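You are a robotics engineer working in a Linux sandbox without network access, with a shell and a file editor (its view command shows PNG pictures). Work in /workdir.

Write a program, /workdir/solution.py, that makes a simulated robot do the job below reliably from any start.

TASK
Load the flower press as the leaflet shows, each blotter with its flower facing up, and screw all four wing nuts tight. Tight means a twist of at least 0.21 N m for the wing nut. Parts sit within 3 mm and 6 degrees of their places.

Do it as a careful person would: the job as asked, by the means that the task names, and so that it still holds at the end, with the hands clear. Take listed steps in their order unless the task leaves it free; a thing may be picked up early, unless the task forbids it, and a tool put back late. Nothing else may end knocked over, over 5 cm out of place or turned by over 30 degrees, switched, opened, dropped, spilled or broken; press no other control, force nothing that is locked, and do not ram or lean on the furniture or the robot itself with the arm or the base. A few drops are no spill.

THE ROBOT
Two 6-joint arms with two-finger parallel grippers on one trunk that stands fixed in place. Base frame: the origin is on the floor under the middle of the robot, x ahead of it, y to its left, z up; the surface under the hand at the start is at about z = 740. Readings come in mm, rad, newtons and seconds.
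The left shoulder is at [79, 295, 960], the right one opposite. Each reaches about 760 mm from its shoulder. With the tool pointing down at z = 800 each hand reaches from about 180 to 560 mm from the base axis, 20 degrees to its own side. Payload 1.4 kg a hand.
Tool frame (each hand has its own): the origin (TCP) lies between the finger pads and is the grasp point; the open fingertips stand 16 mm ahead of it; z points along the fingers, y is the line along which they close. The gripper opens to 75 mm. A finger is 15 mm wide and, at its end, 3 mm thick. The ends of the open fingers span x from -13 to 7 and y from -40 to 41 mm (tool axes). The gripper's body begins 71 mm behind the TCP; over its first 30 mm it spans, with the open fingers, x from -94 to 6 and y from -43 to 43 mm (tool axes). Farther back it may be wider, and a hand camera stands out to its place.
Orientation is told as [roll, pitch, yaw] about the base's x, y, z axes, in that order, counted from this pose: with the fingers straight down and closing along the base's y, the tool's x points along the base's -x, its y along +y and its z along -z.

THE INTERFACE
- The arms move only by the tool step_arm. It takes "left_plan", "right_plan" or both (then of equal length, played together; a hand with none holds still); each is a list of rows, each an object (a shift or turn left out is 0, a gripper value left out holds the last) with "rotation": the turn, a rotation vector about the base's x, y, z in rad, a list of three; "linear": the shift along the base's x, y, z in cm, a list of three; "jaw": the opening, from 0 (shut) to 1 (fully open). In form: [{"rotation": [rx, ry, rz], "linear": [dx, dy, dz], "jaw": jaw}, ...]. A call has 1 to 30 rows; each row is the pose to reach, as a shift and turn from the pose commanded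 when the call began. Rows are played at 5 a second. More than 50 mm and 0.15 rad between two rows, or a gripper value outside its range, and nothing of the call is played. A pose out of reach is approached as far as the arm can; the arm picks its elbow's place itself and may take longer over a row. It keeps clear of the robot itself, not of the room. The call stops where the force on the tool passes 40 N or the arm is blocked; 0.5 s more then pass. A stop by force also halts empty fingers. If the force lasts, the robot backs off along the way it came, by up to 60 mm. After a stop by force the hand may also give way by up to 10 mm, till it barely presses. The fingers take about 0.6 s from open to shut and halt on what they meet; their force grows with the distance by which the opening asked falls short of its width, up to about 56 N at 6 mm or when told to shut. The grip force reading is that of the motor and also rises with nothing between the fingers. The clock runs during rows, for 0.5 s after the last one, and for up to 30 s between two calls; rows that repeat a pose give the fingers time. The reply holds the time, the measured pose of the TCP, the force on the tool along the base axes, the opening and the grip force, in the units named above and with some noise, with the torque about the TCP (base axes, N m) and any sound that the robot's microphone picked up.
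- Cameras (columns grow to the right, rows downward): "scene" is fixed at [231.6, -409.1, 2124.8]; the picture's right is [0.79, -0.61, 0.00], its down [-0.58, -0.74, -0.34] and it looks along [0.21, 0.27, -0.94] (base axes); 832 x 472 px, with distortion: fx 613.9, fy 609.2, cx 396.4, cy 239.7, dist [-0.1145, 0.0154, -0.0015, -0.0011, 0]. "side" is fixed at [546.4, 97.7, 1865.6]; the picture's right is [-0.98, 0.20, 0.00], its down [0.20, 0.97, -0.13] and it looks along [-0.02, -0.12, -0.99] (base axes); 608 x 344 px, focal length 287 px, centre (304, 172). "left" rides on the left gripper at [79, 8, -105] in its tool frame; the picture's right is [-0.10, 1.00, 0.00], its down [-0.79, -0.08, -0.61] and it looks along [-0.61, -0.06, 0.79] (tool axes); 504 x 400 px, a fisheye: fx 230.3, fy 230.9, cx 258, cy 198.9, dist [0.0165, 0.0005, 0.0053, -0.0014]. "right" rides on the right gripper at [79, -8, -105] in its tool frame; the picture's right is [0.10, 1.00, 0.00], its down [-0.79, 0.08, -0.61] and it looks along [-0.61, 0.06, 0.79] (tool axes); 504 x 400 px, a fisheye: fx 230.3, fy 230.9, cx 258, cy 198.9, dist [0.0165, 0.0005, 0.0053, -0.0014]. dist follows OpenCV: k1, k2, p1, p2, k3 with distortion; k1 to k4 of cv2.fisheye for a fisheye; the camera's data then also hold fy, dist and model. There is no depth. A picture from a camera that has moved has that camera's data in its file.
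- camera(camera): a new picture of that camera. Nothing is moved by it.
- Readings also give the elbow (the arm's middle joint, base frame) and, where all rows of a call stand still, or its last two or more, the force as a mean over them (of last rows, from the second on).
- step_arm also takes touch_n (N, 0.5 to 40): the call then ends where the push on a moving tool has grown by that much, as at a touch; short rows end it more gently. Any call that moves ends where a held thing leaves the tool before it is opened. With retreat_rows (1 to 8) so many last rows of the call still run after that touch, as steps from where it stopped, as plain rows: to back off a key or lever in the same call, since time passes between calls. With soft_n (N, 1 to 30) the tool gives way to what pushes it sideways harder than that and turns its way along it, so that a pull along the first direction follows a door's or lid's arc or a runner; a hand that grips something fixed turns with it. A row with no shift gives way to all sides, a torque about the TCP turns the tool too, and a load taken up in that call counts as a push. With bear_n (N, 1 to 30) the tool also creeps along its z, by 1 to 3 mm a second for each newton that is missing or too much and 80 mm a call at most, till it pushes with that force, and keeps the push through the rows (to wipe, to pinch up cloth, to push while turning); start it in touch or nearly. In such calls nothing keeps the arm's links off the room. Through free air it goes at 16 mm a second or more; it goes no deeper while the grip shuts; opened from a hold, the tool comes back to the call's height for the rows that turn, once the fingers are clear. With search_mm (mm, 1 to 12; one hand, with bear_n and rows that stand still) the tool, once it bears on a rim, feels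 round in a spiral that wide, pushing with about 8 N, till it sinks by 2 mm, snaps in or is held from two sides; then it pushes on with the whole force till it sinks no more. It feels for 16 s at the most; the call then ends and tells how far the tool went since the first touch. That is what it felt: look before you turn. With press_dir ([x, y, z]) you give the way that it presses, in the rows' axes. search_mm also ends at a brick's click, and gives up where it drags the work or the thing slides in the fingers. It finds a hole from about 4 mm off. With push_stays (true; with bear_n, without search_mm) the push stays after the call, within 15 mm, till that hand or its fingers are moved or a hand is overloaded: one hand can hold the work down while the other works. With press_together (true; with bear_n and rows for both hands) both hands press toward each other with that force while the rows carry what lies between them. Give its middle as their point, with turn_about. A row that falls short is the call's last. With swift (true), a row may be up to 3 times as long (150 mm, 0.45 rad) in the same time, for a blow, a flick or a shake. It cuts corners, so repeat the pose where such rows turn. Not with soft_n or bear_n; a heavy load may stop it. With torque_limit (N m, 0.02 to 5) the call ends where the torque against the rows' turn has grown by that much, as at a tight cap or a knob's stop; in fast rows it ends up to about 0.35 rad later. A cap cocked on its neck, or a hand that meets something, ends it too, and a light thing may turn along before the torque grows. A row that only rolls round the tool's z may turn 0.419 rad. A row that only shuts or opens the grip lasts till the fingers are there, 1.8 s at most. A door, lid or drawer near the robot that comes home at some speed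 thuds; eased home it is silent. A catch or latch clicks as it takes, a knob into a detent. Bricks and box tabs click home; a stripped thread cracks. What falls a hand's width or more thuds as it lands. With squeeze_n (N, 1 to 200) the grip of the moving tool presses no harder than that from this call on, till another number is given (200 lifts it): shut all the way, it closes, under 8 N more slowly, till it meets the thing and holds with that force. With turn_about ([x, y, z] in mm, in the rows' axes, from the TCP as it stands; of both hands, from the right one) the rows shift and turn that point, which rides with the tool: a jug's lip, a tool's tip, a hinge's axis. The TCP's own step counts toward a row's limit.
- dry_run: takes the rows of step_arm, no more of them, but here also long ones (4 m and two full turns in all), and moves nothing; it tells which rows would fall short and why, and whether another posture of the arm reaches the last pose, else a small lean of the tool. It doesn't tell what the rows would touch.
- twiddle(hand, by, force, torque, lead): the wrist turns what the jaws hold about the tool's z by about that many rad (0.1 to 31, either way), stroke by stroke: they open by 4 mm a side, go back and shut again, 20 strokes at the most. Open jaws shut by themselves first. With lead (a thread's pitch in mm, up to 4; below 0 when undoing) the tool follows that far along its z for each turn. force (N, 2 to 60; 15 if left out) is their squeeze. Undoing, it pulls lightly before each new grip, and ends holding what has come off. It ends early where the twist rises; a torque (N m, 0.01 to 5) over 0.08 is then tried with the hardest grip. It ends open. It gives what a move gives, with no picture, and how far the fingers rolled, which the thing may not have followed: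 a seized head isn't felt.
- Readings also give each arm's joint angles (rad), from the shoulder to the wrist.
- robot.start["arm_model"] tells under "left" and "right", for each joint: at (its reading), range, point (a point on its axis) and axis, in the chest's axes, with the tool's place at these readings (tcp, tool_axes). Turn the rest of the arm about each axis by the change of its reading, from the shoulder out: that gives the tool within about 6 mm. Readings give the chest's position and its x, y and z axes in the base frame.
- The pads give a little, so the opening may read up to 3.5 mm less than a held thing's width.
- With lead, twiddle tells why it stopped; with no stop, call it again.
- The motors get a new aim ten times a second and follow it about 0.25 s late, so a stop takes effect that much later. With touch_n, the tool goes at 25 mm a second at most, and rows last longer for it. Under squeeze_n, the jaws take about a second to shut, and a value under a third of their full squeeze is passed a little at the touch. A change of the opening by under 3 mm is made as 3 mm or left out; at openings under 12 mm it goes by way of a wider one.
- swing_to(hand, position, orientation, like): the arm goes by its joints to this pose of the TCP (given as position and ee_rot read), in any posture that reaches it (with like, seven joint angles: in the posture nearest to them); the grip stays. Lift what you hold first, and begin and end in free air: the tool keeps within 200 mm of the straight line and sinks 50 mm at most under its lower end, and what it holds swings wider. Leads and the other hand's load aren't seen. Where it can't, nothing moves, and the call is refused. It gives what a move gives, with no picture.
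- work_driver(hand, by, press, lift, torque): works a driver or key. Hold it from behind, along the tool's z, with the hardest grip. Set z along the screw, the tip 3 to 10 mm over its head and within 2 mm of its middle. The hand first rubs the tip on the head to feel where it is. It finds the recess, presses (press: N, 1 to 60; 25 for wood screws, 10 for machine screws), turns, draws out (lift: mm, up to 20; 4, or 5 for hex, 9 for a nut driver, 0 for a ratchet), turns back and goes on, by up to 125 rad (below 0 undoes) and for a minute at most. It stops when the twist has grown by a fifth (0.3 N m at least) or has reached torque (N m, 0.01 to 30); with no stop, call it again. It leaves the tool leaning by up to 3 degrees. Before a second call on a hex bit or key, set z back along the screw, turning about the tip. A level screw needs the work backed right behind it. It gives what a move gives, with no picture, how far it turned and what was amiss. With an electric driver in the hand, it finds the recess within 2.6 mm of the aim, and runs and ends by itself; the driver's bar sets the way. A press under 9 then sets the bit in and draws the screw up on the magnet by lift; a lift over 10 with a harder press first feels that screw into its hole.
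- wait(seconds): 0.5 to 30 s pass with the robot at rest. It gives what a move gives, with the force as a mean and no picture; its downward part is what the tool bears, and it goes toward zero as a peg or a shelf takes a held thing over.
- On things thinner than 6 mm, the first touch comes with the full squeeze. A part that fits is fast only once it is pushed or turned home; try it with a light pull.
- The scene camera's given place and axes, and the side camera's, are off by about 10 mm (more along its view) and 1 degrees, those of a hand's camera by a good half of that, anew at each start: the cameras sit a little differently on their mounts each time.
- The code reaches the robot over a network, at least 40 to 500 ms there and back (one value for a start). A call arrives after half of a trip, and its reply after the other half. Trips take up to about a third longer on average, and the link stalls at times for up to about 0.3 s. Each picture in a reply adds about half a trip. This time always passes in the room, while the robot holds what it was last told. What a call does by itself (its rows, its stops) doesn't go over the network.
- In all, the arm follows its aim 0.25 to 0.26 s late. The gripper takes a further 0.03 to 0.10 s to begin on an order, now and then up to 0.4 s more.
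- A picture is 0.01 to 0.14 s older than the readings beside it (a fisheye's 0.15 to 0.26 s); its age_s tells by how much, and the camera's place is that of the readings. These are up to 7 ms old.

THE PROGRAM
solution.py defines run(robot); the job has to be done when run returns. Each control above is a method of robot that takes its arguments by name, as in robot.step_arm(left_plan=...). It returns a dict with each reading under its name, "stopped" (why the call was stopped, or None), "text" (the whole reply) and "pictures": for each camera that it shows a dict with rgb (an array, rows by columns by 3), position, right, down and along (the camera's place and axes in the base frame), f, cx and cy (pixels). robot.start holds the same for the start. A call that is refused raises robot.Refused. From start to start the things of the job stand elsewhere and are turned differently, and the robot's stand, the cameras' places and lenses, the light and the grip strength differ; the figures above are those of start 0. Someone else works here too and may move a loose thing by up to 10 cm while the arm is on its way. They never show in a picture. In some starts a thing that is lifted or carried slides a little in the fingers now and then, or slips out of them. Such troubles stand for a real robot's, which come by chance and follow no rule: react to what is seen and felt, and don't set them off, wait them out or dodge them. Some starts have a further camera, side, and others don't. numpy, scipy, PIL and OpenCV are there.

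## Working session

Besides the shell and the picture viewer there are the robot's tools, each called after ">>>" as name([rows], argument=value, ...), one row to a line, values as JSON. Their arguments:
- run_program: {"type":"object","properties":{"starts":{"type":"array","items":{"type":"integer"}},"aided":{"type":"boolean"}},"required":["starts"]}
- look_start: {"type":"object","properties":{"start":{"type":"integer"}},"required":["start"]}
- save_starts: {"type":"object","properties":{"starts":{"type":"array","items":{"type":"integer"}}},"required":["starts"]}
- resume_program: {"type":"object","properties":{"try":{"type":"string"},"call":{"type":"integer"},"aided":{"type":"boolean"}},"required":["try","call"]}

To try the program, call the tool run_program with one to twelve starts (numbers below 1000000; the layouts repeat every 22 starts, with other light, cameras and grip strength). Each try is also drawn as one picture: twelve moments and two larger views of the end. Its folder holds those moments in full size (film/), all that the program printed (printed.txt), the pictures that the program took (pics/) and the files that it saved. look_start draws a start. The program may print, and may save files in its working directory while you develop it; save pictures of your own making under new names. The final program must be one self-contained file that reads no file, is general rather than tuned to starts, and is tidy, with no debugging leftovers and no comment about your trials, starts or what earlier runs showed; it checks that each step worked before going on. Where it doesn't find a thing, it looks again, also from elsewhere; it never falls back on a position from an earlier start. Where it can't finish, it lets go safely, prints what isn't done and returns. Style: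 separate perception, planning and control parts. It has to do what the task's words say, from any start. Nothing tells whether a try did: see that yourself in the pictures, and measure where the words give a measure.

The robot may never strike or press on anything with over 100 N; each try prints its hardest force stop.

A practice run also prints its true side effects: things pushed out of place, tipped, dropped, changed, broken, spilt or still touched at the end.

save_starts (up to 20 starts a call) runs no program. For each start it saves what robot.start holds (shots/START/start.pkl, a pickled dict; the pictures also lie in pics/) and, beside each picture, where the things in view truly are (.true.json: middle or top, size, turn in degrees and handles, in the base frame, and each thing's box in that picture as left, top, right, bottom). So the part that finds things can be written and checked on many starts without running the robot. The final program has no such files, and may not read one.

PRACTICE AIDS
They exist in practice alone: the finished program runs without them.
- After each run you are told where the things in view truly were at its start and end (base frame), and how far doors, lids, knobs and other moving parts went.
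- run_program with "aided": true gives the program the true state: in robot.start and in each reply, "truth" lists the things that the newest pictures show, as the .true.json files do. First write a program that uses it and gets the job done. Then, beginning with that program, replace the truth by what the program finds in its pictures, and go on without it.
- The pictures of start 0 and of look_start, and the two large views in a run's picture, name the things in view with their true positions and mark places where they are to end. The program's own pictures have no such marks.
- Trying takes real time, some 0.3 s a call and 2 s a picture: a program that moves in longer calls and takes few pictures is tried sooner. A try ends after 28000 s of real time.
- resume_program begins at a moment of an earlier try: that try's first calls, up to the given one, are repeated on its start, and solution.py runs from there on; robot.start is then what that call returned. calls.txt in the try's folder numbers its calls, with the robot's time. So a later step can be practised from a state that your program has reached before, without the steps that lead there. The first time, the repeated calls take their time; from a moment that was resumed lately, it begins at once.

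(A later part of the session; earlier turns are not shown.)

```bash
cd /workdir; cat src/p6_skills.py
```

```text
# ======================================================================================
# Control: looking round, moving parts and turning nuts
# ======================================================================================

class Scout:
    """Takes the hands' cameras to where things can be seen."""

    SEARCH_POINTS = grid([520.0, 610.0, 420.0, 300.0], np.arange(-480, 481, 120.0), TABLE_Z).reshape(-1, 3)

    def __init__(self, finder, crew):
        self.finder, self.scene, self.crew = finder, finder.scene, crew

    def look_at(self, point, distance, seek=INVENTORY, swing=0.0, arm=None):
        """Looks at the point with this arm, or else the nearer; the hand, or None if there is no such viewpoint."""
        for arm in [arm] if arm else sorted(self.scene.arms.values(), key=lambda other: abs(other.points[0, 1] - point[1])):
            pose = viewpoint(arm, np.asarray(point, float), distance, swing)
            if pose is not None:
                hand = self.crew.call(arm)
                hand.travel(pose, opening=FULL_OPENING)
                hand.look(seek)
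                return hand
        return None

    def calibrate(self, hand):
        """Calibrates a hand's camera, before other backgrounds too if the fingers stand out badly."""
        fits, nominal = [], hand.arm.mount
        for x, y, pitch in ((460, 250, 0.25), (420, 350, 0.45), (270, 330, 0.0)):
            hand.arm.mount = nominal
            hand.travel(tool_pose([x, y * hand.arm.side, 900], 0, pitch))
            fits.append((hand.calibrate_camera(), hand.arm.mount))
            if fits[-1][0] > 0.52:
                break
        hand.arm.mount = max(fits, key=lambda fit: fit[0])[1]

    def survey(self):
        """Each hand finds its tray; both find the base, which ties their estimates together; then come the parts."""
        scene, finder = self.scene, self.finder
        for hand in self.crew.hands:
            if hand.arm not in finder.found_by.values():
                self.calibrate(self.crew.call(hand.arm))
            for x, y in ((470, 320), (470, 220), (420, 400), (540, 320), (400, 250)):
                if not any(finder.found_by[tray] is hand.arm for tray in scene.known("tray")):
                    self.look_at([x, y * hand.arm.side, TABLE_Z], 230, ("tray",) + PLATES, arm=hand.arm)
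        if scene.missing("tray"):
            raise Setback("a tray isn't to be seen")
        for arm in scene.arms.values():
            arm.side_room = max(arm.side * tray.position[1] for tray in scene.known("tray")) + ROOM_PAST_TRAY
        lane = np.mean([apply(tray.pose, [0, -TRAY_Y, 0]) for tray in scene.known("tray")], axis=0)
        arms = sorted(scene.arms.values(), key=lambda arm: -abs(arm.points[0, 1] - lane[1]))
        for (back, distance), arm in itertools.product(((30, 190), (60, 150), (110, 200), (0, 220), (180, 200)), arms):
            if not finder.linked and not (scene.base.found and finder.found_by[scene.base] is arm):
                hand = self.look_at((scene.base.position if scene.base.found else lane) - [back, 0, 0], distance, ["base"], arm=arm)
                if hand and scene.base.found and finder.found_by[scene.base] is not arm:
                    finder.link(hand.view, arm)
        if not finder.linked:
            raise Setback("the base isn't to be seen by both hands")
        for tray in scene.known("tray"):
            for x in (-70, 40):
                self.look_at(apply(tray.pose, [x, SMALL_PARTS_Y, 0]), 130)

    def find(self, kind, count=1):
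        """Looks round, first where such things were last seen, until so many loose ones are known."""
        if len(self.scene.loose(kind)) >= count:
            return
        hints = [body.position * [1, 1, 0] + UP * TABLE_Z for body in self.scene.missing(kind) if body in self.finder.found_by]
        hints += [apply(tray.pose, [x, SMALL_PARTS_Y, 0]) for tray in self.scene.known("tray") for x in (70, -40) if kind in BRASS]
        nearest = hints[0] if hints else np.array([500.0, 0.0, TABLE_Z])
        points = hints + sorted(self.SEARCH_POINTS, key=lambda point: np.linalg.norm(point - nearest))
        for swing, point in itertools.product((0.0, 0.7, -0.7), points):
            self.look_at(point, 135 if kind in BRASS else 190, swing=swing)
            if len(self.scene.loose(kind)) >= count:
                return
        raise Setback(f"no {kind} is to be seen")

    def confirm(self, hand, body):
        """Whether the body is where it is thought to be, as seen from where the hand is or else from other sides."""
        hand.look()
        for swing in (0.0, 0.7, -0.7):
            if not self.finder.borne_out(body):
                self.look_at(body.position, 110, (), swing)
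        return self.finder.borne_out(body)

    def inspect(self, body):
        """Settles from several close views what a stray brass thing is and how it lies."""
        spot, sightings = apply(body.pose, body.points.mean(0)), []
        for other in self.scene.loose(*BRASS):
            if np.linalg.norm(other.position - body.position) < 12:
                self.scene.lose(other)
        for swing in (0.9, -0.9, 0.0):
            hand = self.look_at(spot, 85, (), swing) or self.look_at(spot, 110, (), swing / 2)
            if hand:
                sightings.append((hand.view, self.finder.brass_evidence(hand.view, hand.arm)))
                arm = hand.arm
        if not (sightings and self.finder.adopt(sightings, arm, spot, body)):
            raise Setback(f"the {body.kind} isn't where it was seen")


class Handler:
    """Picks parts up, threads them onto the studs or puts them down, and slides the base."""

    def __init__(self, scout):
        self.scout, self.finder, self.scene, self.crew = scout, scout.finder, scout.scene, scout.crew
        self.tried = []

    def _see(self, hand, *bodies, seek=()):
        """Looks, once more if need be, and insists that the bodies are where they are thought to be."""
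        for _ in range(2):
            hand.look(seek)
            doubtful = [body for body in bodies if not self.finder.borne_out(body)]
            if not doubtful:
                return
        if doubtful[0].carrier is None:
            self.scene.lose(doubtful[0])
        raise Setback(f"the {doubtful[0].kind} isn't where it should be")

    def pick(self, grasp):
        hand, body, planned = self.crew.call(grasp.arm), grasp.body, grasp.pose
        self.tried.append(planned)
        self.finder.inspected.pop(body, None)

        def follow(distance, angle):
            """Moves the grasp along with the body's estimate, unless that has changed by more than this."""
            earlier = grasp.pose
            change = twist_between(earlier, grasp.follow())
            if np.linalg.norm(change[:3]) > distance or np.linalg.norm(change[3:]) > angle or hand.arm.room(grasp.pose) < 0:
                raise Setback(f"the {body.kind} lies otherwise than planned for")
            if grasp.go_deep(self.scene.relief(body), 1, [grasp.ahead]) < 0.04:
                raise Setback(f"there is no room to take the {body.kind}")
            return grasp.pose

        tolerance = min(grasp.slack / 5, 1.8 if body.kind in PLATES else 1.3)
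        hand.travel(raised(planned, 60), opening=grasp.opening)
        self._see(hand, body, seek=INVENTORY)
        hand.descend(raised(follow(25, 0.45), 30), 10.0)
        self._see(hand, body)
        hand.settle(raised(follow(10, 0.3), 14), 2 * tolerance)
        hand.settle(grasp.pose, tolerance, touch=grasp.grounded)
        hand.look()
        if np.abs(follow(6, 0.35)[:3, 3] - hand.pose[:3, 3]).max() > 1.4 * tolerance:
            if hand.settle(grasp.pose, tolerance, touch=grasp.grounded) > 3.5:
                raise Setback(f"the fingers don't get round the {body.kind}")
        hand.set_opening(0, SQUEEZE.get(body.kind, 10.0))
        if not grasp.suits(hand.arm.opening):
            self.scene.loosen(body, spread(3, 0.2, 0.002, 0.1))
            raise Setback(f"the fingers didn't get hold of the {body.kind}")
        self._take(hand, grasp)
        hand.glide([raised(hand.commanded, height) for height in (0, 0, 12, 32)], [1.0, 1.0, 3.0, 10.0])
        if body.kind in BRASS and not lies_over(body):
            hand.set_opening(0, FIRM_SQUEEZE[body.kind])
        if lies_over(body):
            hand.look()
        else:
            self._see(hand, body)

    def _take(self, hand, grasp):
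        """Enters the body as held, centred between the pads and squared to them."""
        body, middle, closing = grasp.body, grasp.line[:3, 3], hand.pose[:3, 1]
        axis = body.pose[:3, 2] if grasp.by_hub else grasp.line[:3, 1]
        pose = swung(body.pose, middle, np.cross(axis, closing) * np.sign(axis @ closing) * (body.kind != "washer"))
        pose = shifted(pose, closing * ((hand.pose[:3, 3] - middle) @ closing))
        loose = 4.0 if lies_over(body) else 1.0
        self.scene.reset(body, pose, np.array([1.0, 0.5, 0.6, 0.02, 0.03, 0.03]) * loose, hand.arm)

    def thread(self, hand, seat):
        """Brings the held part over its studs, finds them, slides it down and lets it go."""
        scene, body, base = self.scene, hand.held, self.scene.base
        holes = holes_of(body.kind)
        entry = raised(seat, STUD_TOP + underside(body.kind) - seat[2, 3])

        def goal(height):
            return base.pose @ raised(entry, height) @ inverse(body.local)

        def gaps():
            """Looks; how far the holes are beside their studs' tips, and how high over them."""
            self._see(hand, body, base)
            if hand.arm.room(goal(0), goal(25)) < 0 or abs(np.arcsin(goal(0)[2, 0])) > PITCHES[-1] + 0.1:
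                raise Setback(f"the {body.kind} has turned in the fingers")
            offsets = apply(inverse(base.pose) @ body.pose, holes) - apply(entry, holes)
            return np.linalg.norm(offsets[:, :2], axis=1).max(), offsets[:, 2].max()

        scene.loosen(base, spread(1.0, 0, 0, 0.01))
        hand.travel(goal(32), speed=28.0)
        scene.loosen(body, spread(0.4, 0.4, 0.01, 0.01))
        gaps()
        hand.descend(goal(11), 7.0)
        gaps()
        misses = 0
        for attempt in range(18):
            aim = base.pose[:3, :3] @ (0.45 * np.sqrt(max(misses - 1, 0)) * np.array([np.cos(2.4 * misses), np.sin(2.4 * misses), 0]))
            hand.descend(shifted(goal(3), aim), 3.0)
            if gaps()[0] > 1.0 + np.linalg.norm(aim) + 0.1 * attempt:
                continue
            hand.descend(shifted(goal(-9), aim), 3.0, may_touch=True)
            beside, height = gaps()
            if beside < 2.5 and height > -3.5:
                if body.kind in BRASS and height > -2.5:
                    scene.impose_height(body, holes[0], base.position[2] + STUD_TOP - 0.3, 0.4)
                hand.stir(4.0)
                beside, height = gaps()
            if beside < 2.5 and height < -3.5:
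                return self._let_slide(hand, body, seat, goal, gaps)
            misses += 1
        raise Setback(f"the {body.kind} doesn't find its studs")

    def _let_slide(self, hand, body, seat, goal, gaps):
        """Lowers a threaded part till the fingertips are just over what lies below, or a nut meets the thread."""
        scene = self.scene
        tips = apply(inverse(body.local), hand_points(round(hand.arm.opening), round(hand.arm.opening))[0])
        below = max(-tips[:, 2].min() - underside(body.kind), 0.0)
        height = -11.0 if body.kind == "nut" else seat[2, 3] - underside(body.kind) - STUD_TOP + below + 1.5
        if height < -9:
            hand.glide([nudged(hand.reading_for(goal(height)), hand.lag)], 5.0)
            if body.kind != "nut" and gaps()[1] > height + 4:
                hand.stir(3.0)
        if body.kind == "nut":
            local = inverse(scene.base.pose) @ body.pose
            seat = level_pose(*seat[:2, 3], local[2, 3], yaw_of(local))
        hand.set_opening(min(hand.arm.opening / body.squash + 12, FULL_OPENING))
        body.squash = 1.0
        scene.reset(body, scene.base.pose @ seat, spread(0.4, 1.0, 0.005, 0.1 if body.kind == "nut" else 0.005), scene.base)
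        hand.shift(TRAVEL_Z - 20 - hand.pose[2, 3])
        if not self.scout.confirm(hand, body):
            scene.lose(body)
            raise Setback(f"the {body.kind} isn't to be seen on the press")
        self.tried.clear()

    def put_down(self, hand, near, reserved):
        body = hand.held
        goal = plan_putting_down(self.scene, hand.arm, body, near, reserved, self.tried)
        if goal is None:
            raise Setback(f"there is no free place for the {body.kind}")
        self.tried.append(goal)
        hand.travel(raised(goal, 45), speed=28.0)
        hand.look()
        goal = raised(goal, TABLE_Z - lowest_point(goal, body))
        hand.descend(raised(goal, 12), 8.0)
        hand.descend(raised(goal, -3), 3.0, may_touch=True)
        if np.linalg.norm(hand.pose[:3, 3] - goal[:3, 3]) > 12:
            raise Setback(f"the {body.kind} doesn't come down on the table")
        hand.set_opening(min(hand.arm.opening / body.squash + 12, FULL_OPENING))
        rest = level_pose(*body.position[:2], TABLE_Z + underside(body.kind), heading_of(body.pose))
        self.scene.lose(body)
        self.scene.sight(body, hand.arm, rest, spread(3, 0.2, 0.002, 0.1))
        hand.shift(50)

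    def push(self, body, arm, poses, shift):
        """Sweeps the body along with the fingertips, and takes it to have gone by the shift."""
        hand = self.crew.call(arm)
        self.tried.append(poses[0])
        hand.travel(raised(poses[0], 45), opening=PUSH_OPENING)
        hand.look()
        hand.descend(raised(poses[0], 16), 8.0)
        hand.look()
        hand.settle(poses[0], 2.0, touch=True)
        try:
            hand.glide([nudged(hand.reading_for(pose), hand.lag) for pose in poses[1:]], 4.0)
        finally:
            self.scene.sight(body, arm, shifted(body.pose, shift), spread(4, 1, 0.2, 0.3))
        hand.glide([hand.reading, raised(hand.reading, 40)], 10.0)

    def slide_base(self, poses):
        """Slides the base along the poses, with the fingers spread inside it."""
        scene, base = self.scene, self.scene.base
        plan = plan_base_grip(scene, poses)
        if plan is None:
            raise Setback("no hand reaches the base")
        arm, local, (entering, holding) = plan
        hand = self.crew.call(arm)
        hand.travel(raised(base.pose @ local, 65), opening=entering)
        self._see(hand, base, seek=INVENTORY)
        hand.descend(raised(base.pose @ local, 32), 10.0)
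        self._see(hand, base)
        if np.linalg.norm(base.position - poses[0][:3, 3]) > 15:
            raise Setback("the base stands otherwise than planned for")
        if hand.settle(base.pose @ local, 2.0, 7.0) > 5:
            raise Setback("the fingers don't get into the base")
        hand.set_opening(holding)
        scene.reset(base, base.pose, spread(1.5, 1, 0.01, 0.02), arm)
        try:
            for stretch in [poses[first:first + 6] for first in range(1, len(poses), 6)]:
                hand.move(*(pose @ local for pose in stretch), speed=12.0)
                scene.loosen(base, spread(1.5, 1, 0.01, 0.03))
                scene.unsettle(arm, 1.0)
                hand.look()
            rest = np.clip(poses[-1][:3, 3] - base.position, -20, 20) * [1, 1, 0]
            hand.glide([shifted(hand.commanded, rest)], 6.0)
            hand.glide([hand.reading], 6.0)
        finally:
            hand.set_opening(entering)
            pose = level_pose(*base.position[:2], TABLE_Z, yaw_of(base.pose))
            scene.sight(base, arm, pose, spread(3, 0, 0, 0.03))
            hand.shift(70)
        self._see(hand, base, seek=INVENTORY)


class Screwer:
    """Runs wing nuts down by their wing tips, and tightens them with the pads across the hub."""

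    # The torques are as read, which includes about 0.04 N m of the wrist's own friction.
    SEATING_TORQUE, BEARING_TORQUE, TIGHT_TORQUE = 0.12, 0.15, 0.34
    PRESS, STEP, PAD_PLAY = 30.0, 0.07, 0.33

    def __init__(self, scout):
        self.scout, self.finder, self.scene, self.crew = scout, scout.finder, scout.scene, scout.crew

    def _axis(self, nut):
        """The top of the nut's hub, taken to be on its stud."""
        x, y, z = nut.local[:3, 3]
        return apply(self.scene.base.pose, [np.sign(x) * HOLE_X, np.sign(y) * STUD_Y, z])

    def _grip_pose(self, nut, yaw, depth=5.0):
        """The upright tool with its fingertips so deep beside the hub, which keeps them off the washer."""
        return tool_pose(self._axis(nut) - depth * UP, yaw) @ make_pose([1.5, 0, -FINGER_REACH])

    def _see(self, hand, nut, turned=0.0):
        """Looks at the nut after the hand may have turned it by so much; False if shade hides both it and the press."""
        scene = self.scene
        scene.reset(nut, make_pose(self._axis(nut), turn(UP * (yaw_of(nut.pose) + turned))),
                    spread(0.15, 0.5, 0.003, 0.1), scene.base)
        scene.loosen(scene.base, spread(0.7, 0, 0, 0.015))
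        hand.look()
        if not scene.base.found:
            raise Setback("the press isn't where it should be")
        finder = self.finder
        return finder.borne_out(scene.base) | (finder.borne_out(nut) or finder.find_wings(hand.view, hand.arm, nut))

    def _approach(self, nut, offset, opening, depth=5.0):
        """Brings the better hand round the nut, closing at this angle to its wings; the hand and its range of yaws."""
        arm, (low, high) = turning_arm(self.scene, np.sign(nut.local[1::-1, 3]))
        if high - low < 2.0:
            raise Setback("no hand can turn the nut where the base stands")
        hand = self.crew.call(arm)

        def goal(height):
            return raised(self._grip_pose(nut, self._first_yaw(nut, offset, high), depth), height)

        hand.travel(goal(40), opening=opening)
        if not self._see(hand, nut) and not self.scout.confirm(hand, self.scene.base):
            self.scene.lose(self.scene.base)
            raise Setback("the press isn't where it should be")
        self.crew.call(arm).travel(goal(30), opening=opening)
        hand.descend(goal(18), 6.0)
        self._see(hand, nut)
        yaw = heading_of(hand.pose) + wrap(heading_of(goal(0)) - heading_of(hand.pose), np.pi)
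        hand.settle(self._grip_pose(nut, yaw, depth), 1.2)
        return hand, low, high

    @staticmethod
    def _first_yaw(nut, offset, high):
        """The highest yaw in range at which the pads close at this angle to the wings."""
        return high - (high - yaw_of(nut.pose) - offset) % np.pi

    def _sweep(self, hand, nut, angle, sink=0.0, **options):
        """Turns the hand about the stud, aiming off in height as on a descent."""
        start = heading_of(hand.pose)
        yaws = start + angle * np.linspace(0, 1, int(abs(angle) / 0.33) + 2)[1:]
        commands = [raised(hand.reading_for(self._grip_pose(nut, yaw)), hand.lag[2] - sink) for yaw in yaws]
        return hand.play(commands + commands[-1:], swift=True, **options)

    def run_down(self, nut, seat):
        """Turns the nut by half turns until it bears on its washer."""
        hand, low, high = self._approach(nut, 0.0, 46.0)
        misses = 0
        for stroke in range(26):
            hand.set_opening(0, SQUEEZE["nut"])
            start, gripped = heading_of(hand.pose), hand.arm.opening > 24
            misses = 0 if gripped else misses + 1
            if misses == 3:
                hand.set_opening(46.0)
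                hand.rise()
                if not self.scout.confirm(hand, nut):
                    self.scene.lose(nut)
                raise Setback("the fingers don't meet the nut's wings")
            angle = -min(np.pi, start - low) if gripped else 0.0
            free = self._sweep(hand, nut, angle, 4.0 if stroke < 3 else 0.0, torque_limit=self.SEATING_TORQUE)
            turned = heading_of(hand.pose) - start
            hand.set_opening(46.0)
            nut.restore(nut.local, np.r_[UP * turned / (2 * np.pi), np.zeros(3)])
            self._see(hand, nut, turned)
            if not free and nut.local[2, 3] < seat[2, 3] + 2.0:
                return hand.shift(30)
            self._sweep(hand, nut, self._first_yaw(nut, 0.0, high) - heading_of(hand.pose))
            hand.lag[2] += np.clip(0.7 * (self._grip_pose(nut, 0)[2, 3] - hand.pose[2, 3]), -2, 2)
        raise Setback("the nut doesn't come down on its washer")

    def _turn_in_place(self, hand, nut, angle):
        """Swings the command slowly about the stud, whatever it presses with."""
        pivot = hand.commanded[:3, 3] + self._axis(nut) - hand.pose[:3, 3]
        axis = hand.reading[:3, :3] @ hand.pose[:3, :3].T @ UP
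        hand.glide([swung(hand.commanded, pivot, axis * angle)], 5.0, self.STEP / 2, hold=2)

    def _turn_until(self, hand, nut, torque, last_yaw):
        """Turns in small steps until the nut resists with this torque, the yaw is reached or the base turns along."""
        scene, base_yaw, felt = self.scene, yaw_of(self.scene.base.pose), [hand.twist_torque]
        while heading_of(hand.pose) > last_yaw + self.STEP and len(felt) < 60:
            self._turn_in_place(hand, nut, -self.STEP * (0.6 if felt[-1] > 0.2 else 1.0))
            felt.append(hand.twist_torque)
            if np.mean(felt[-2:]) > torque or felt[-1] > 1.3 * torque:
                return True
            if felt[-1] > 0.22:
                scene.loosen(scene.base, spread(1.5, 0, 0, 0.03))
                scene.loosen(nut, spread(0, 0.1, 0, 0.07))
                hand.look()
                if abs(wrap(yaw_of(scene.base.pose) - base_yaw)) > 0.12:
                    break
        return False

    def tighten(self, nut):
        """Turns the nut until it resists with the tight torque.

        Once the pads bear on the wings the hand presses down, which keeps the base from turning along.
        """
        for attempt in range(6):
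            hand, low, _ = self._approach(nut, np.pi / 2, 34.0, 3.5 - attempt % 2)
            hand.set_opening(0)
            if not 8 < hand.arm.opening < 16:
                raise Setback("the pads don't lie on the nut's hub")
            hand.shift(hand.reading[2, 3] - hand.commanded[2, 3])
            start, tight = heading_of(hand.pose), False
            if self._turn_until(hand, nut, self.BEARING_TORQUE, low):
                press = self.PRESS + 4 * attempt
                hand.shift(-press, 8.0)
                tight = self._turn_until(hand, nut, self.TIGHT_TORQUE, max(low, heading_of(hand.pose) - 0.8))
                self._turn_in_place(hand, nut, self.STEP)
                hand.shift(press, 8.0)
            hand.set_opening(34.0)
            hand.shift(30)
            self._see(hand, nut, min(heading_of(hand.pose) - start + self.PAD_PLAY, 0.0))
            if tight:
                return
        raise Setback("the nut doesn't come tight")
```

```bash
cd /workdir; cat src/p3_scene.py; cat harness.py; cat tr.py tq.py stub.sh build.py
```

```text
# ======================================================================================
# Perception: one estimate of the arms' errors and of all the things, refined by every picture
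# ======================================================================================

class Arm:
    """An arm's kinematics, and the learned difference between its readings and where the tool truly is."""

    # Rows: joint offsets, sag per N m, backlash, twist of the arm's root, twist of the tool, and what is
    # left over at the present posture.
    EXPECTED = np.array([[0] * 6, [0, 0.6e-3, 1e-3, 5e-3, 2e-3, 0], [-1.7e-3, -0.3e-3, 0.2e-3, 0.2e-3, -0.3e-3, -0.5e-3],
                         [0, 0, 0, 0, -0.012, 0], [0] * 6, [0] * 6], float)
    DEVIATION = np.array([[0.012, 0.02, 0.015, 0.05, 0.035, 0.05], [1e-5, 1e-3, 1e-3, 3e-3, 3e-3, 1e-5],
                          [0.6e-3, 0.3e-3, 0.3e-3, 0.3e-3, 0.5e-3, 0.4e-3], [9, 9, 9, 0.005, 0.012, 0.005],
                          [1.5, 1.5, 2.0, 0.006, 0.006, 0.006], [1.8, 1.8, 1.2, 0.004, 0.004, 0.003]])
    LINK_WEIGHTS = np.array([0.0, 12.8, 9.8, 3.9, 3.9, 5.9])
    # The hand's outermost points, the camera first. Each has to stay ahead of the trunk's beam or above it.
    HULL = np.array([(90, 0, -115)] + [(x, y, z) for x, z in ((7, 10), (7, -55), (-94, -55)) for y in (-50, 50)], float)
    BEAM_X, BEAM_Z, SHOULDER_RADIUS = 183.0, 874.0, 100.0
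    carrier, found = None, True

    def __init__(self, model, chest, block):
        joints = [index for index, axis in enumerate(model["axis"]) if np.any(axis)]
        self.at, self.limits = np.array(model["at"])[joints], np.array(model["range"])[joints]
        self.points, self.axes = np.array(model["point"])[joints] + chest, unit(np.array(model["axis"])[joints])
        self.tool_at = squared_up(make_pose(np.array(model["tcp"]) + chest, np.array(model["tool_axes"]).T))
        self.side, self.side_room = np.sign(self.points[0, 1]), LEAST_SIDE_ROOM
        self.block, self.errors = block, self.EXPECTED.copy()
        self.angles, self.slack = self.at.copy(), np.zeros(6)
        self.opening, self.mount, self.table_colour = FULL_OPENING, None, None
        self.pose = self.true_pose(self.angles)
        self._lay_out()

    def forward(self, angles):
        """The tool's pose and the joints' points and axes at these angles."""
        moved, points, axes = np.eye(4), [], []
        for point, axis, change in zip(self.points, self.axes, angles - self.at):
            points.append(apply(moved, point))
            axes.append(moved[:3, :3] @ axis)
            rotation = turn(axis * change)
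            moved = moved @ make_pose(point - rotation @ point, rotation)
        return moved @ self.tool_at, np.array(points), np.array(axes)

    def _lay_out(self):
        """Measures the links with the arm straight ahead and the tool down, for the inverse kinematics."""
        angles = self.at.copy()
        for _ in range(6):
            tool, points, axes = self.forward(angles)
            angles[0] += np.arctan2(axes[1, 0], axes[1, 1]) * axes[0, 2]
            angles[3:] += np.linalg.solve(axes[3:].T, turn_between(tool, TOOL_DOWN)) * (abs(axes[1, 0]) < 1e-3)
        wrist = points[5] + axes[5] * (axes[5] @ (points[4] - points[5]))
        self.straight, self.senses = angles, np.sign(axes.sum(1))
        self.wrist_in_tool = apply(inverse(tool), wrist)
        in_plane = np.vstack([points[:4], wrist]) @ [1, 0, -1j]
        self.links = np.diff(in_plane)

    def inverse(self, pose):
        """Angles that put the tool at the pose, and the room left to the limits (below 0: out of reach)."""
        wrist = apply(pose, self.wrist_in_tool) - self.points[0]
        bearing = np.arctan2(wrist[1], wrist[0])
        pitch, roll, spin = Rotation.from_matrix(turn(-UP * bearing) @ pose[:3, :3] @ TOOL_DOWN).as_euler("YXZ")
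        root, upper, lower, last = self.links
        span = np.hypot(*wrist[:2]) - 1j * wrist[2] - root - last * np.exp(1j * pitch)
        cosine = (abs(span) ** 2 - abs(upper) ** 2 - abs(lower) ** 2) / (2 * abs(upper * lower))
        elbow = np.arccos(np.clip(cosine, -1, 1)) - np.angle(lower / upper)
        shoulder = np.angle(span / (upper + lower * np.exp(1j * elbow)))
        angles = self.straight + self.senses * [bearing, shoulder, elbow, pitch - shoulder - elbow, roll, spin]
        stretch = (abs(upper) + abs(lower) - abs(span)) / 200
        return angles, min(stretch, (angles - self.limits[:, 0]).min(), (self.limits[:, 1] - angles).min())

    def deflection(self, angles):
        """How far each joint truly stands from its reading."""
        tool, points, axes = self.forward(angles)
        middles = np.array([points[0], points[1:3].mean(0), points[2:4].mean(0), points[4], points[5],
                            points[5] + 50 * tool[:3, 2]])
        levers = np.triu(np.ones((6, 6)))[..., None] * (middles[None] - points[:, None])
        torques = (np.cross(np.einsum("jlk,l->jk", levers, self.LINK_WEIGHTS), -UP) * axes).sum(1) / 1000
        return self.errors[0] + self.errors[1] * torques + self.errors[2] * self.slack

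    def _root_and_tip(self):
        root = make_pose(self.points[0])
        return nudged(root, self.errors[3]) @ inverse(root), nudged(np.eye(4), self.errors[4] + self.errors[5])

    def true_pose(self, angles):
        root, tip = self._root_and_tip()
        return root @ self.forward(angles + self.deflection(angles))[0] @ tip

    def angles_for(self, pose):
        """Readings at which the tool truly is at the pose, and the room left to the limits."""
        root, tip = self._root_and_tip()
        angles, room = self.inverse(inverse(root) @ pose @ inverse(tip))
        angles = angles - self.deflection(angles - self.errors[0])
        reading, points, _ = self.forward(angles)
        hull = apply(reading, self.HULL)
        off_beam = np.maximum(hull[:, 0] - self.BEAM_X, hull[:, 2] - self.BEAM_Z).min()
        off_shoulder = min(np.linalg.norm(hull[0, :2] - self.points[0, :2]), hull[0, 0]) - self.SHOULDER_RADIUS
        off_wall = self.side_room - (self.side * np.vstack([hull, points])[:, 1]).max()
        return angles, min(room, self.inverse(reading)[1], min(off_beam, off_shoulder, off_wall) / 200)

    def room(self, *poses):
        return min(self.angles_for(pose)[1] for pose in poses)

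    def set_angles(self, angles):
        self.slack = np.clip(self.slack + (angles - self.angles) / 0.003, -1, 1)
        self.angles = angles
        self.pose = self.true_pose(angles)

    @property
    def position(self):
        return self.pose[:3, 3]

    def shape(self):
        return self.pose, hand_boxes(self.opening)

    def state(self):
        return self.errors

    def restore(self, state, change):
        self.errors = state + change.reshape(6, 6)
        self.pose = self.true_pose(self.angles)

    def twist_per_change(self):
        state, pose, columns = self.errors, self.pose, []
        for step in np.diag(self.DEVIATION.ravel() * 0.01):
            self.restore(state, step)
            columns.append(twist_between(pose, self.pose) / step.sum())
        self.errors, self.pose = state, pose
        return np.array(columns).T


class Scene:
    """The arms and the kit's things, with the joint covariance of all their states."""

    def __init__(self, start):
        self.covariance = np.zeros((0, 0))
        self.arms = {name: Arm(start["arm_model"][name], np.array(start["chest position"]),
                               self._new_block(Arm.DEVIATION.ravel())) for name in ("left", "right")}
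        self.inventory = [Body(kind, self._new_block(np.zeros(6))) for kind in INVENTORY]
        self.base = self.inventory[INVENTORY.index("base")]
        self.members = [*self.arms.values(), *self.inventory]

    def _new_block(self, deviations):
        size = len(self.covariance)
        self.covariance = np.pad(self.covariance, (0, len(deviations)))
        self.covariance[size:, size:] = np.diag(deviations ** 2)
        return slice(size, size + len(deviations))

    def known(self, *kinds):
        """The things whose place is known, of these kinds or of all."""
        return [body for body in self.inventory
                if all(link.found for link in body.chain()) and (body.kind in kinds or not kinds)]

    def missing(self, *kinds):
        """The things whose place isn't known, first those that have strayed from a hand or from the press."""
        bodies = [body for body in self.inventory if not body.found and (body.kind in kinds or not kinds)]
        return sorted(bodies, key=lambda body: not body.strayed)

    def loose(self, *kinds):
        """The known things that lie about, neither held nor part of the press."""
        return [body for body in self.known(*kinds) if body.carrier is None]

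    def riding_on(self, carrier):
        """The body and all that has been put on it."""
        return [body for body in self.inventory if carrier in body.chain()]

    def relief(self, *left_out):
        return Relief([body for body in self.known() if body not in left_out and not isinstance(body.carrier, Arm)])

    def reset(self, body, pose, deviations, carrier=None):
        """Gives a body a new pose and carrier, with deviations in the carrier's axes, and forgets the old."""
        body.put(pose, carrier)
        body.found, body.misses = True, 0
        body.freedom = np.maximum(deviations, spread(4, 4, 0.12, 0.08) if isinstance(carrier, Arm) else spread(4, 0, 0, 0.05))
        self.covariance[body.block] = self.covariance[:, body.block] = 0
        self.loosen(body, deviations)

    def loosen(self, body, deviations):
        self.covariance[body.block, body.block] += np.diag(np.square(deviations))

    def lose(self, body):
        body.strayed = body.carrier is not None
        body.put(body.pose, None)
        body.found, body.squash = False, 1.0

    def memento(self):
        return self.covariance.copy(), [member.state() for member in self.members]

    def go_back(self, memento, change=None):
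        """Returns to an earlier estimate, with a change of its states if one is given."""
        self.covariance = memento[0].copy()
        change = np.zeros(len(self.covariance)) if change is None else change
        for member, state in zip(self.members, memento[1]):
            member.restore(state, change[member.block])

    def _impose(self, rows, surprise, deviations):
        gain = self.covariance @ rows.T @ np.linalg.inv(rows @ self.covariance @ rows.T + np.diag(np.square(deviations)))
        self.go_back(self.memento(), gain @ surprise)
        self.covariance -= gain @ rows @ self.covariance

    def impose_height(self, body, point, height, deviation):
        """Takes in that a point of the body, given in its frame, is at this height."""
        place = apply(body.pose, point)
        rows = np.zeros((1, len(self.covariance)))
        rows[0, body.block] = np.r_[UP, np.cross(place - body.position, UP)] @ body.twist_per_change()
        self._impose(rows, [height - place[2]], [deviation])

    def impose_sighting(self, body, arm, pose, deviations):
        """Takes in a loose body's place and heading on the table, as reckoned from the arm."""
        rows, twists = np.zeros((6, len(self.covariance))), arm.twist_per_change()
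        rows[:, body.block], rows[:, arm.block] = np.eye(6), -twists
        rows[:3, arm.block] -= np.cross(twists[3:].T, body.position - arm.position).T
        self._impose(rows[PLANAR], twist_between(body.pose, pose)[PLANAR], deviations[PLANAR])

    def sight(self, body, arm, pose, deviations):
        """Starts a loose body anew from a pose that is reckoned from the arm, and so shares its error."""
        self.reset(body, pose, deviations)
        self.loosen(body, spread(100, 0, 0, 1))
        self.impose_sighting(body, arm, pose, np.maximum(deviations, 0.01))

    def arm_moved(self, arm, angles):
        """Takes new joint readings; what was learned for the old posture alone fades."""
        change = angles - arm.angles
        kept = 0.996 * np.exp(-change @ change / 0.5) if np.abs(change).max() > 1.5e-3 else 1.0
        local = slice(arm.block.stop - 6, arm.block.stop)
        self.covariance[local] *= kept
        self.covariance[:, local] *= kept
        self.covariance[local, local] += np.diag((1 - kept ** 2) * Arm.DEVIATION[5] ** 2)
        arm.errors = arm.errors * np.array([1, 1, 1, 1, 1, kept])[:, None]
        arm.set_angles(angles)

    def unsettle(self, arm, times):
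        """Allows for the arm being further off at its present posture than usual, as under a load."""
        local = slice(arm.block.stop - 6, arm.block.stop)
        self.covariance[local, local] += np.diag((times * Arm.DEVIATION[5]) ** 2)

    def blockers(self):
        return [(body.pose, body.boxes) for body in self.known()] + [arm.shape() for arm in self.arms.values()]

    def view_from(self, arm, picture):
        """The picture as a view, with its reference colour taken from the bare table in it."""
        view = View(picture, arm.pose @ arm.mount, arm.table_colour)
        view.blockers = self.blockers()
        across = np.arange(-260.0, 261.0, 13.0)
        points = grid(view.eye[0] + 60 + across, view.eye[1] + across, TABLE_Z).reshape(-1, 3)
        points = points[view.shows(view.project(points)) & (points[:, 0] > 220) & (points[:, 0] < 650)]
        points = points[view.unhidden(points + UP)]
        if len(points):
            colours = view.sample(view.project(points)[None])[0]
            colours = colours[view.likeness(colours, "wood", 1.3) > 0.3]
            if len(colours) > 40:
                view.table_colour = arm.table_colour = np.median(colours, axis=0)
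        return view

    def absorb(self, view, arm, bodies, least_support=0.4):
        """Refines the estimate by these bodies' edges in the view, and notes how well each is borne out.

        The result is the share of the edges that the picture bears out; nothing changes if that is too low.
        """
        memento = self.memento()
        values, vectors = np.linalg.eigh(self.covariance)
        root = (vectors * np.sqrt(np.maximum(values, 0)))[:, values > 1e-14]
        size = root.shape[1]
        arm_twists = arm.twist_per_change()

        def settle(guess):
            self.go_back(memento, root @ guess[:size])
            view.pose, view.blockers = arm.pose @ arm.mount, self.blockers()

        def linearise():
            """The probes, and how they move with the unknowns and with each body's blur and shift in this picture."""
            probes = lay_probes(view, bodies)
            if probes is None:
                return None, None
            motion, flaws = np.zeros((len(probes.points), len(root))), np.zeros((len(probes.points), 3 * len(bodies)))
            motion[:, arm.block] = -probes.motion(arm.position) @ arm_twists
            for index in np.unique(probes.owners):
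                rows = probes.owners == index
                flaws[rows, 3 * index:3 * index + 3] = np.c_[np.full(rows.sum(), 0.4), 0.15 * probes.across[rows]]
                for link in bodies[index].chain():
                    twists = arm_twists if link is arm else link.twist_per_change()
                    motion[rows, link.block] += probes.motion(link.position)[rows] @ twists
            return probes, np.hstack([motion @ root, flaws])

        for body in bodies:
            body.seen = body.support = 0.0
        guess = np.zeros(size + 3 * len(bodies))
        settle(guess)
        probes, motion = linearise()
        if probes is None:
            return 0.0
        doubt = np.percentile(np.linalg.norm(motion[:, :size], axis=1), 80)
        if doubt > 0.8:
            guess[:size] = probes.search(int(min(4 + 3 * doubt, 45))).best_guess(motion[:, :size])
        for scales in ((2.5, 1.8), (1.3, 1.0), (0.8, 0.7, 0.7)):
            settle(guess)
            probes, motion = linearise()
            if probes is None:
                settle(0 * guess)
                return 0.0
            probes.search(5)
            start = motion[:, :size] @ guess[:size]
            for scale in scales:
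                targets, weights = probes.match(motion @ guess - start, scale)
                information = motion.T * weights @ motion + np.eye(len(guess))
                guess = np.linalg.solve(information, motion.T @ (weights * (targets + start)))

        weights = probes.match(motion @ guess - start, 1.5)[1]
        for body in bodies:
            own = np.array([body in other.chain() for other in bodies])[probes.owners]
            body.seen = probes.weight[own].sum()
            body.support = weights[own].sum() / max(body.seen, 1e-9)
        support = weights.sum() / probes.weight.sum()
        settle(guess * (support >= least_support))
        if support >= least_support:
            self.covariance = root @ np.linalg.inv(information)[:size, :size] @ root.T
        return support


"""dev harness: trace, snapshots, checkpoints. solution.py = stub that calls harness.run"""
import sys, os, pickle, time, traceback, json
sys.path.insert(0,'/workdir')
import lib
from dev import *
T0=time.time(); TR=None; R=None; JOB=None; CFG={}
def log(*a):
    TR.write('#%d '%R.n+' '.join(str(x) for x in a)+'\n'); TR.flush()
def where():
    return '>'.join(f.name for f in traceback.extract_stack() if f.filename.endswith('lib.py') and f.name not in('run','carry_out','look','play','glide','<lambda>','_see'))
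def ints(v): return '['+','.join('%.0f'%x for x in v)+']'
def f1(v): return '['+','.join('%.1f'%x for x in np.ravel(v))+']'
class Rec:
    def __init__(self,robot):
        self.r=robot; self.start=robot.start; self.Refused=robot.Refused; self.n=0; self.last=robot.start; self.lastpic={}; self.clock=0
    def __reduce__(self): return (int,())
    def __getattr__(self,k):
        f=getattr(self.r,k)
        def g(**kw):
            if time.time()-T0>CFG.get('real',9000) or self.clock>CFG.get('sim',4500) or os.path.exists('/workdir/STOP'): log('TIMEOUT'); raise Stop()
            try: rep=f(**kw)
            except self.Refused as e:
                self.n+=1; log('REFUSED',e,where()); raise
            self.n+=1; self.clock=rep.get('clock',self.clock)
            if k=='camera': self.lastpic=rep; return rep
            self.last=rep
            extra=[l for l in rep['text'].split('\n') if not l.startswith(('left','right','chest','clock','head'))]
            extra+=[v for k2,v in rep.items() if 'out of reach' in k2]
            h='left' if 'left_plan' in kw else 'right'
            log('   mv',h[0],len(kw.get(h+'_plan',[])),f1(rep[h+'_position']),'w%.1f'%rep[h+'_width'],'F',ints(rep[h+'_force']),'T%.2f'%rep[h+'_torque'][2],where(),*(['!!',rep.get('stopped'),extra] if extra or rep.get('stopped') else []))
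            return rep
        return g
ABS=[]
_abs=Scene.absorb
def absorb(self,view,arm,bodies,*a):
    r=_abs(self,view,arm,bodies,*a); c='a' if len(bodies)>len(self.riding_on(self.base)) or not bodies else bodies[0].kind[0]; ABS.append((c.upper() if r>=(a[0] if a else .4) else c)+('%d'%(r*100) if c=='a' else '')); return r
Scene.absorb=absorb
def light(sc):
    ix={m:i for i,m in enumerate(sc.members)}
    return sc.covariance[np.triu_indices(len(sc.covariance))],[{k:(ix.get(v) if k=='carrier' else v) for k,v in vars(m).items() if k not in('boxes','edges','parts','points') or isinstance(m,Arm)} for m in sc.members]
_look=Hand.look
def look(self,seek=()):
    sc=self.scene; before=set(sc.known()); t=time.process_time()
    pickle.dump(light(sc),open('c/l%04d.pkl'%(R.n+1),'wb')); ref=min(sc.known() or [self],key=lambda b:np.linalg.norm(b.pose[:3,3]-self.pose[:3,3])+1e3*(b is self.held)); p0=inverse(ref.pose)@self.pose; del ABS[:]
    _look(self,seek)
    inn=twist_between(p0,inverse(ref.pose)@self.pose)
    now=set(sc.known()); truth=R.lastpic.get('truth')
    s='look %s %s'%(self.name[0],where())+''.join(' +'+b.kind+ints(b.position) for b in now-before)+''.join(' -'+b.kind+ints(b.position) for b in before-now)
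    s+=' | '+' '.join('%s%.2f'%(b.kind[:3],b.support) for b in sc.known() if b.seen>10 and (b.support<0.5 or b is sc.base or b is self.held))
    b=self.held
    if b is not None: s+=' | held '+f1(b.local[:3,3])
    if b is not None and b is not sc.base and sc.base.found and np.linalg.norm(b.position-sc.base.position)<130:
        loc=inverse(sc.base.pose)@b.pose; s+=' rel '+f1(loc[:3,3])+' lean%.0f'%np.degrees(lean_of(loc))
        if truth:
            tb=versus(sc.base,truth); tt=versus(b,truth)
            if tb and tt:
                B=level_pose(*(np.array(tb[0]['centre'])-[0,0,34]),np.radians(tb[0]['yaw'])); B=B@level_pose(0,0,0,np.pi/2*round(wrap(yaw_of(sc.base.pose)-yaw_of(B))/(np.pi/2)))
                s+=' true '+f1(apply(inverse(B),tt[0]['centre']))+' tilt%.0f'%tt[0]['tilt']
    log(s,'inn%.1f/%.1f'%(np.linalg.norm(inn[:3]),57.3*np.linalg.norm(inn[3:])),''.join(ABS),'%.1fs'%(time.process_time()-t))
    self.view.blockers=sc.blockers(); im=draw(self.view,sc.known(),1.5); cv2.putText(im,'%d %s'%(R.n,where()[-50:]),(6,20),0,0.55,(255,255,255),2)
    cv2.imwrite('s/%04d.jpg'%R.n,im,[cv2.IMWRITE_JPEG_QUALITY,85])
    if truth: open('truth.jsonl','a').write(json.dumps([R.n,[(t['name'],t['centre'],t['yaw'],t['tilt']) for t in truth]])+'\n')
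Hand.look=look
_desc=Hand.descend
def desc(self,goal,*a,**k):
    l0=self.lag.copy(); z0=self.pose[2,3]; _desc(self,goal,*a,**k); log('   desc',self.name[0],'from %.0f'%(z0-goal[2,3]),'miss',f1(twist_between(goal,self.pose)*[1,1,1,57.3,57.3,57.3]),'used',f1(l0[:3]),'lag',f1(twist_between(self.reading,self.commanded)[:3]))
Hand.descend=desc
_si=Setback.__init__
def sinit(self,*a): _si(self,*a); log('SETBACK',*a,where())
Setback.__init__=sinit
_pick=Handler.pick
def pick(self,g):
    log('PICK',g.body.kind,ints(g.body.position),'lean%.0f'%np.degrees(lean_of(g.body.pose)),'L' if g.arm is self.scene.arms['left'] else 'R','pitch%.2f along%d lift%.1f firm%.2f slack%d width%.1f ahead%.0f head%.2f'%(g.pitch,g.along,g.lift,g.firmness,g.slack,g.width,g.ahead,heading_of(g.pose)),'HUB'*int(g.by_hub),'gr'*int(g.grounded))
    return _pick(self,g)
Handler.pick=pick
_put=Handler.put_down
def put(self,hand,*a):
    b=hand.held; so=hand.set_opening
    def so2(*x,**k):
        log('PUT',b.kind,f1(b.position),'lean%.0f roll%.0f pitch%.2f yaw%.2f tilt%.2f'%(np.degrees(lean_of(b.pose)),np.degrees(np.arcsin(b.pose[2,1])),np.arcsin(-hand.pose[2,0]),heading_of(hand.pose),np.arcsin(hand.pose[2,1])),'low%.1f tips%.1f'%(apply(b.pose,b.points)[:,2].min(),fingertip_height(hand.pose))); return so(*x,**k)
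    hand.set_opening=so2
    try: return _put(self,hand,*a)
    finally: del hand.set_opening
Handler.put_down=put
_push=Handler.push
def push(self,b,arm,poses,shift):
    log('PUSH',b.kind,ints(b.position),ints(shift),[round(float(fingertip_height(p))) for p in poses]); return _push(self,b,arm,poses,shift)
Handler.push=push
_insp=Scout.inspect
def insp(self,b):
    _insp(self,b); log('INSPECT',b.kind,f1(b.position),'lean%.0f roll%.0f sup%.2f'%(np.degrees(lean_of(b.pose)),np.degrees(np.arcsin(b.pose[2,1])),b.support))
Scout.inspect=insp
_cal=Hand.calibrate_camera
def cal(self):
    n=self.arm.mount; s=_cal(self); log('CAL',self.name,'%.2f'%s,f1(twist_between(n,self.arm.mount)*[1,1,1,57.3,57.3,57.3])); return s
Hand.calibrate_camera=cal
class Stop(BaseException): pass
class Steps(list):
    def pop(self,i):
        r=list.pop(self,i); checkpoint(); return r
def checkpoint():
    j=JOB
    if not j.to_do: return
    views=[h.view for h in j.crew.hands]; tr=j.troubles; j.troubles=None
    for h in j.crew.hands: h.view=None
    pickle.dump((R.n,j),open('c/%04d.pkl'%R.n,'wb')); j.troubles=tr
    for h,v in zip(j.crew.hands,views): h.view=v
    log('STEP',j.to_do[0][0],'t=%d real=%d cpu=%d'%(R.clock,time.time()-T0,time.process_time()))
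    if CFG.get('stop') and CFG['stop'] in j.to_do[0][0]: raise Stop()
def run(robot,**cfg):
    global TR,R,JOB
    CFG.update(cfg); os.makedirs('s',exist_ok=True); os.makedirs('c',exist_ok=True)
    TR=open('trace.txt','w'); R=Rec(robot); t0=time.time()
    if cfg.get('resume'):
        R.n,JOB=pickle.load(open('/workdir/runs/'+cfg['resume']+'.pkl','rb')); JOB.troubles=(Setback,robot.Refused)
        for h in JOB.crew.hands: h.robot=R; h.take_in(robot.start)
    else:
        JOB=Job(R); JOB.to_do=Steps(JOB.to_do)
    if cfg.get('tries'): JOB.TRIES=cfg['tries']
    try:
        if cfg.get('script'): cfg['script'](JOB,R,log)
        else: JOB.carry_out()
        del JOB.to_do[1:]; JOB.finish()
    except Stop: print('stopped on purpose')
    except Exception: print(traceback.format_exc()[-1200:]); log('CRASH',traceback.format_exc())
    print('calls',R.n,'clock %d real %d'%(R.clock,time.time()-t0))
# tr.py run a b [filter]: compact trace
import sys,glob,re
f=glob.glob('/workdir/runs/'+sys.argv[1]+'*')[0]+'/trace.txt'; a,b=int(sys.argv[2]),int(sys.argv[3]); flt=sys.argv[4] if len(sys.argv)>4 else None
for l in open(f):
    m=re.match(r'#(\d+) ',l)
    if not m or not a<=int(m[1])<=b or (flt and not re.search(flt,l)): continue
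    l=re.sub(r'\S*>(\w+>\w+)',r'\1',l); l=re.sub(r' +',' ',l); l=re.sub(r' [\d.]+s$','',l.rstrip()); l=re.sub(r'; the commanded pose.*','',l); l=re.sub(r'-0\.0\b','0',l); l=l.replace('.0,',',').replace('.0]',']')
    print(l[1:210])
import sys,glob,re
for r in sys.argv[1:]:
    f=glob.glob('/workdir/runs/'+r+'*')[0]+'/trace.txt'; out=[];on=False
    for l in open(f):
        if ' STEP ' in l:
            on='tighten' in l
            if on: out.append('\n'+l.split()[0]+' '+re.sub(r' the| nut| t=.*','',l.split('STEP ')[1].strip()).replace('tighten','T').replace(' far',' f').replace(' near',' n').replace(' left','l').replace(' right','r')+':')
        elif on and 'SETBACK' in l: out.append(' <'+l.split('SETBACK')[1].split('_persist')[0].strip()[:30]+'>')
        elif on and ' mv ' in l:
            T=re.search(r' T(-?[\d.]+)',l)[1]; w=re.search(r' w([\d.]+)',l)[1]; Fz=re.search(r'F \[.*?,.*?,(.*?)\]',l)[1]
            if '_turn_until' in l: out.append(' %d'%round(float(T)*100))
            elif 'tighten>set_opening' in l and float(w)<20: out.append(' [w%s]'%w)
            elif 'tighten>shift' in l and int(Fz)>6: out.append(' P%s'%Fz)
    print('==',r,''.join(out))
#!/bin/bash
# usage: stub.sh "resume='021_start7/c/0100',stop='washer'"
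cd /workdir && python build.py && cat > solution.py <<F
import os, sys
os.environ['OMP_NUM_THREADS']='1'
sys.path.insert(0,'/workdir')
import harness
def run(robot): harness.run(robot,$1)
F
python -c "import harness"
import glob,sys
def source(pattern='p*'): return ''.join(open(f).read() for f in sorted(glob.glob(f'/workdir/src/{pattern}.py')))
if __name__=='__main__':
    s=source()
    open('/workdir/lib.py','w').write(s)
    if len(sys.argv)>1:
        extra=''.join('\n\n'+open(f).read() for f in sys.argv[1:] if f!='final')
        open('/workdir/solution.py','w').write(s.rstrip()+'\n'+extra)
```

```bash
cd /workdir; ls runs/035_start113 | head; ls runs/035_start113/c | tail; grep -n "STEP\|SETBACK" runs/035_start113/trace.txt | tail -50 | cut -c1-200
```

```text
c
calls.txt
film.png
printed.txt
s
solution.py
trace.txt
truth.jsonl
l1601.pkl
l1610.pkl
l1612.pkl
l1616.pkl
l1623.pkl
l1625.pkl
l1630.pkl
l1637.pkl
l1639.pkl
l1644.pkl
342:#278 STEP put the left board on t=484 real=735 cpu=50
376:#303 STEP put the right board on t=524 real=796 cpu=55
408:#327 STEP put the far left washer on t=569 real=852 cpu=59
446:#354 STEP put the near left washer on t=610 real=925 cpu=63
480:#378 STEP put the far right washer on t=649 real=1000 cpu=66
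513:#402 STEP put the near right washer on t=690 real=1067 cpu=69
543:#424 STEP put the far left nut on t=725 real=1135 cpu=72
577:#450 STEP run the far left nut down t=769 real=1242 cpu=74
654:#523 STEP put the near left nut on t=913 real=1739 cpu=84
689:#549 STEP run the near left nut down t=957 real=1814 cpu=88
770:#627 STEP put the far right nut on t=1109 real=2363 cpu=94
800:#648 SETBACK the nut has turned in the fingers _persist>_load>thread>gaps
851:#687 STEP run the far right nut down t=1210 real=2523 cpu=103
927:#760 STEP put the near right nut on t=1362 real=3078 cpu=108
1031:#838 STEP run the near right nut down t=1514 real=3307 cpu=123
1121:#925 STEP tighten the far left nut t=1670 real=3772 cpu=129
1158:#959 STEP tighten the near left nut t=1723 real=3968 cpu=133
1269:#1056 SETBACK the nut doesn't come tight _persist>_tighten>tighten
1356:#1134 STEP tighten the far right nut t=1965 real=4752 cpu=144
1405:#1180 STEP tighten the near right nut t=2032 real=5062 cpu=147
1444:#1216 STEP retighten the far left nut t=2082 real=5312 cpu=149
1469:#1238 STEP retighten the near left nut t=2122 real=5425 cpu=150
1493:#1259 STEP retighten the far right nut t=2153 real=5537 cpu=151
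1521:#1284 STEP retighten the near right nut t=2194 real=5684 cpu=153
1548:#1308 STEP slide the press back t=2234 real=5811 cpu=154
1566:#1323 SETBACK the left hand doesn't reach where it is to go _persist>_return_base>slide_base
1570:#1326 SETBACK the left hand doesn't reach where it is to go _persist>_return_base>slide_base>shift
1577:#1332 SETBACK the base isn't where it should be _persist>_return_base>slide_base
1601:#1351 SETBACK the left hand doesn't reach where it is to go _persist>_return_base>slide_base>shift
1617:#1364 SETBACK the left hand doesn't reach where it is to go _persist>_return_base>slide_base>shift
1633:#1377 SETBACK the left hand doesn't reach where it is to go _persist>_return_base>slide_base>shift
1653:#1392 SETBACK the left hand doesn't reach where it is to go _persist>_return_base>slide_base>shift
1672:#1408 SETBACK the left hand doesn't reach where it is to go _persist>_return_base>slide_base>shift
1688:#1421 SETBACK the left hand doesn't reach where it is to go _persist>_return_base>slide_base>shift
1706:#1435 SETBACK the left hand doesn't reach where it is to go _persist>_return_base>slide_base>shift
1722:#1448 SETBACK the left hand doesn't reach where it is to go _persist>_return_base>slide_base>shift
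1738:#1461 SETBACK the left hand doesn't reach where it is to go _persist>_return_base>slide_base>shift
1754:#1474 SETBACK the left hand doesn't reach where it is to go _persist>_return_base>slide_base>shift
1770:#1487 SETBACK the left hand doesn't reach where it is to go _persist>_return_base>slide_base>shift
1791:#1504 SETBACK the left hand doesn't reach where it is to go _persist>_return_base>slide_base>shift
1809:#1518 SETBACK the left hand doesn't reach where it is to go _persist>_return_base>slide_base>shift
1825:#1531 SETBACK the left hand doesn't reach where it is to go _persist>_return_base>slide_base>shift
1844:#1547 SETBACK the left hand doesn't reach where it is to go _persist>_return_base>slide_base>shift
1862:#1561 SETBACK the left hand doesn't reach where it is to go _persist>_return_base>slide_base>shift
1878:#1574 SETBACK the left hand doesn't reach where it is to go _persist>_return_base>slide_base>shift
1903:#1593 SETBACK the left hand doesn't reach where it is to go _persist>_return_base>slide_base>shift
1919:#1606 SETBACK the left hand doesn't reach where it is to go _persist>_return_base>slide_base>shift
1937:#1621 SETBACK the left hand doesn't reach where it is to go _persist>_return_base>slide_base>shift
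1955:#1635 SETBACK the left hand doesn't reach where it is to go _persist>_return_base>slide_base>shift
1973:#1649 SETBACK the left hand doesn't reach where it is to go _persist>_return_base>slide_base>shift
```

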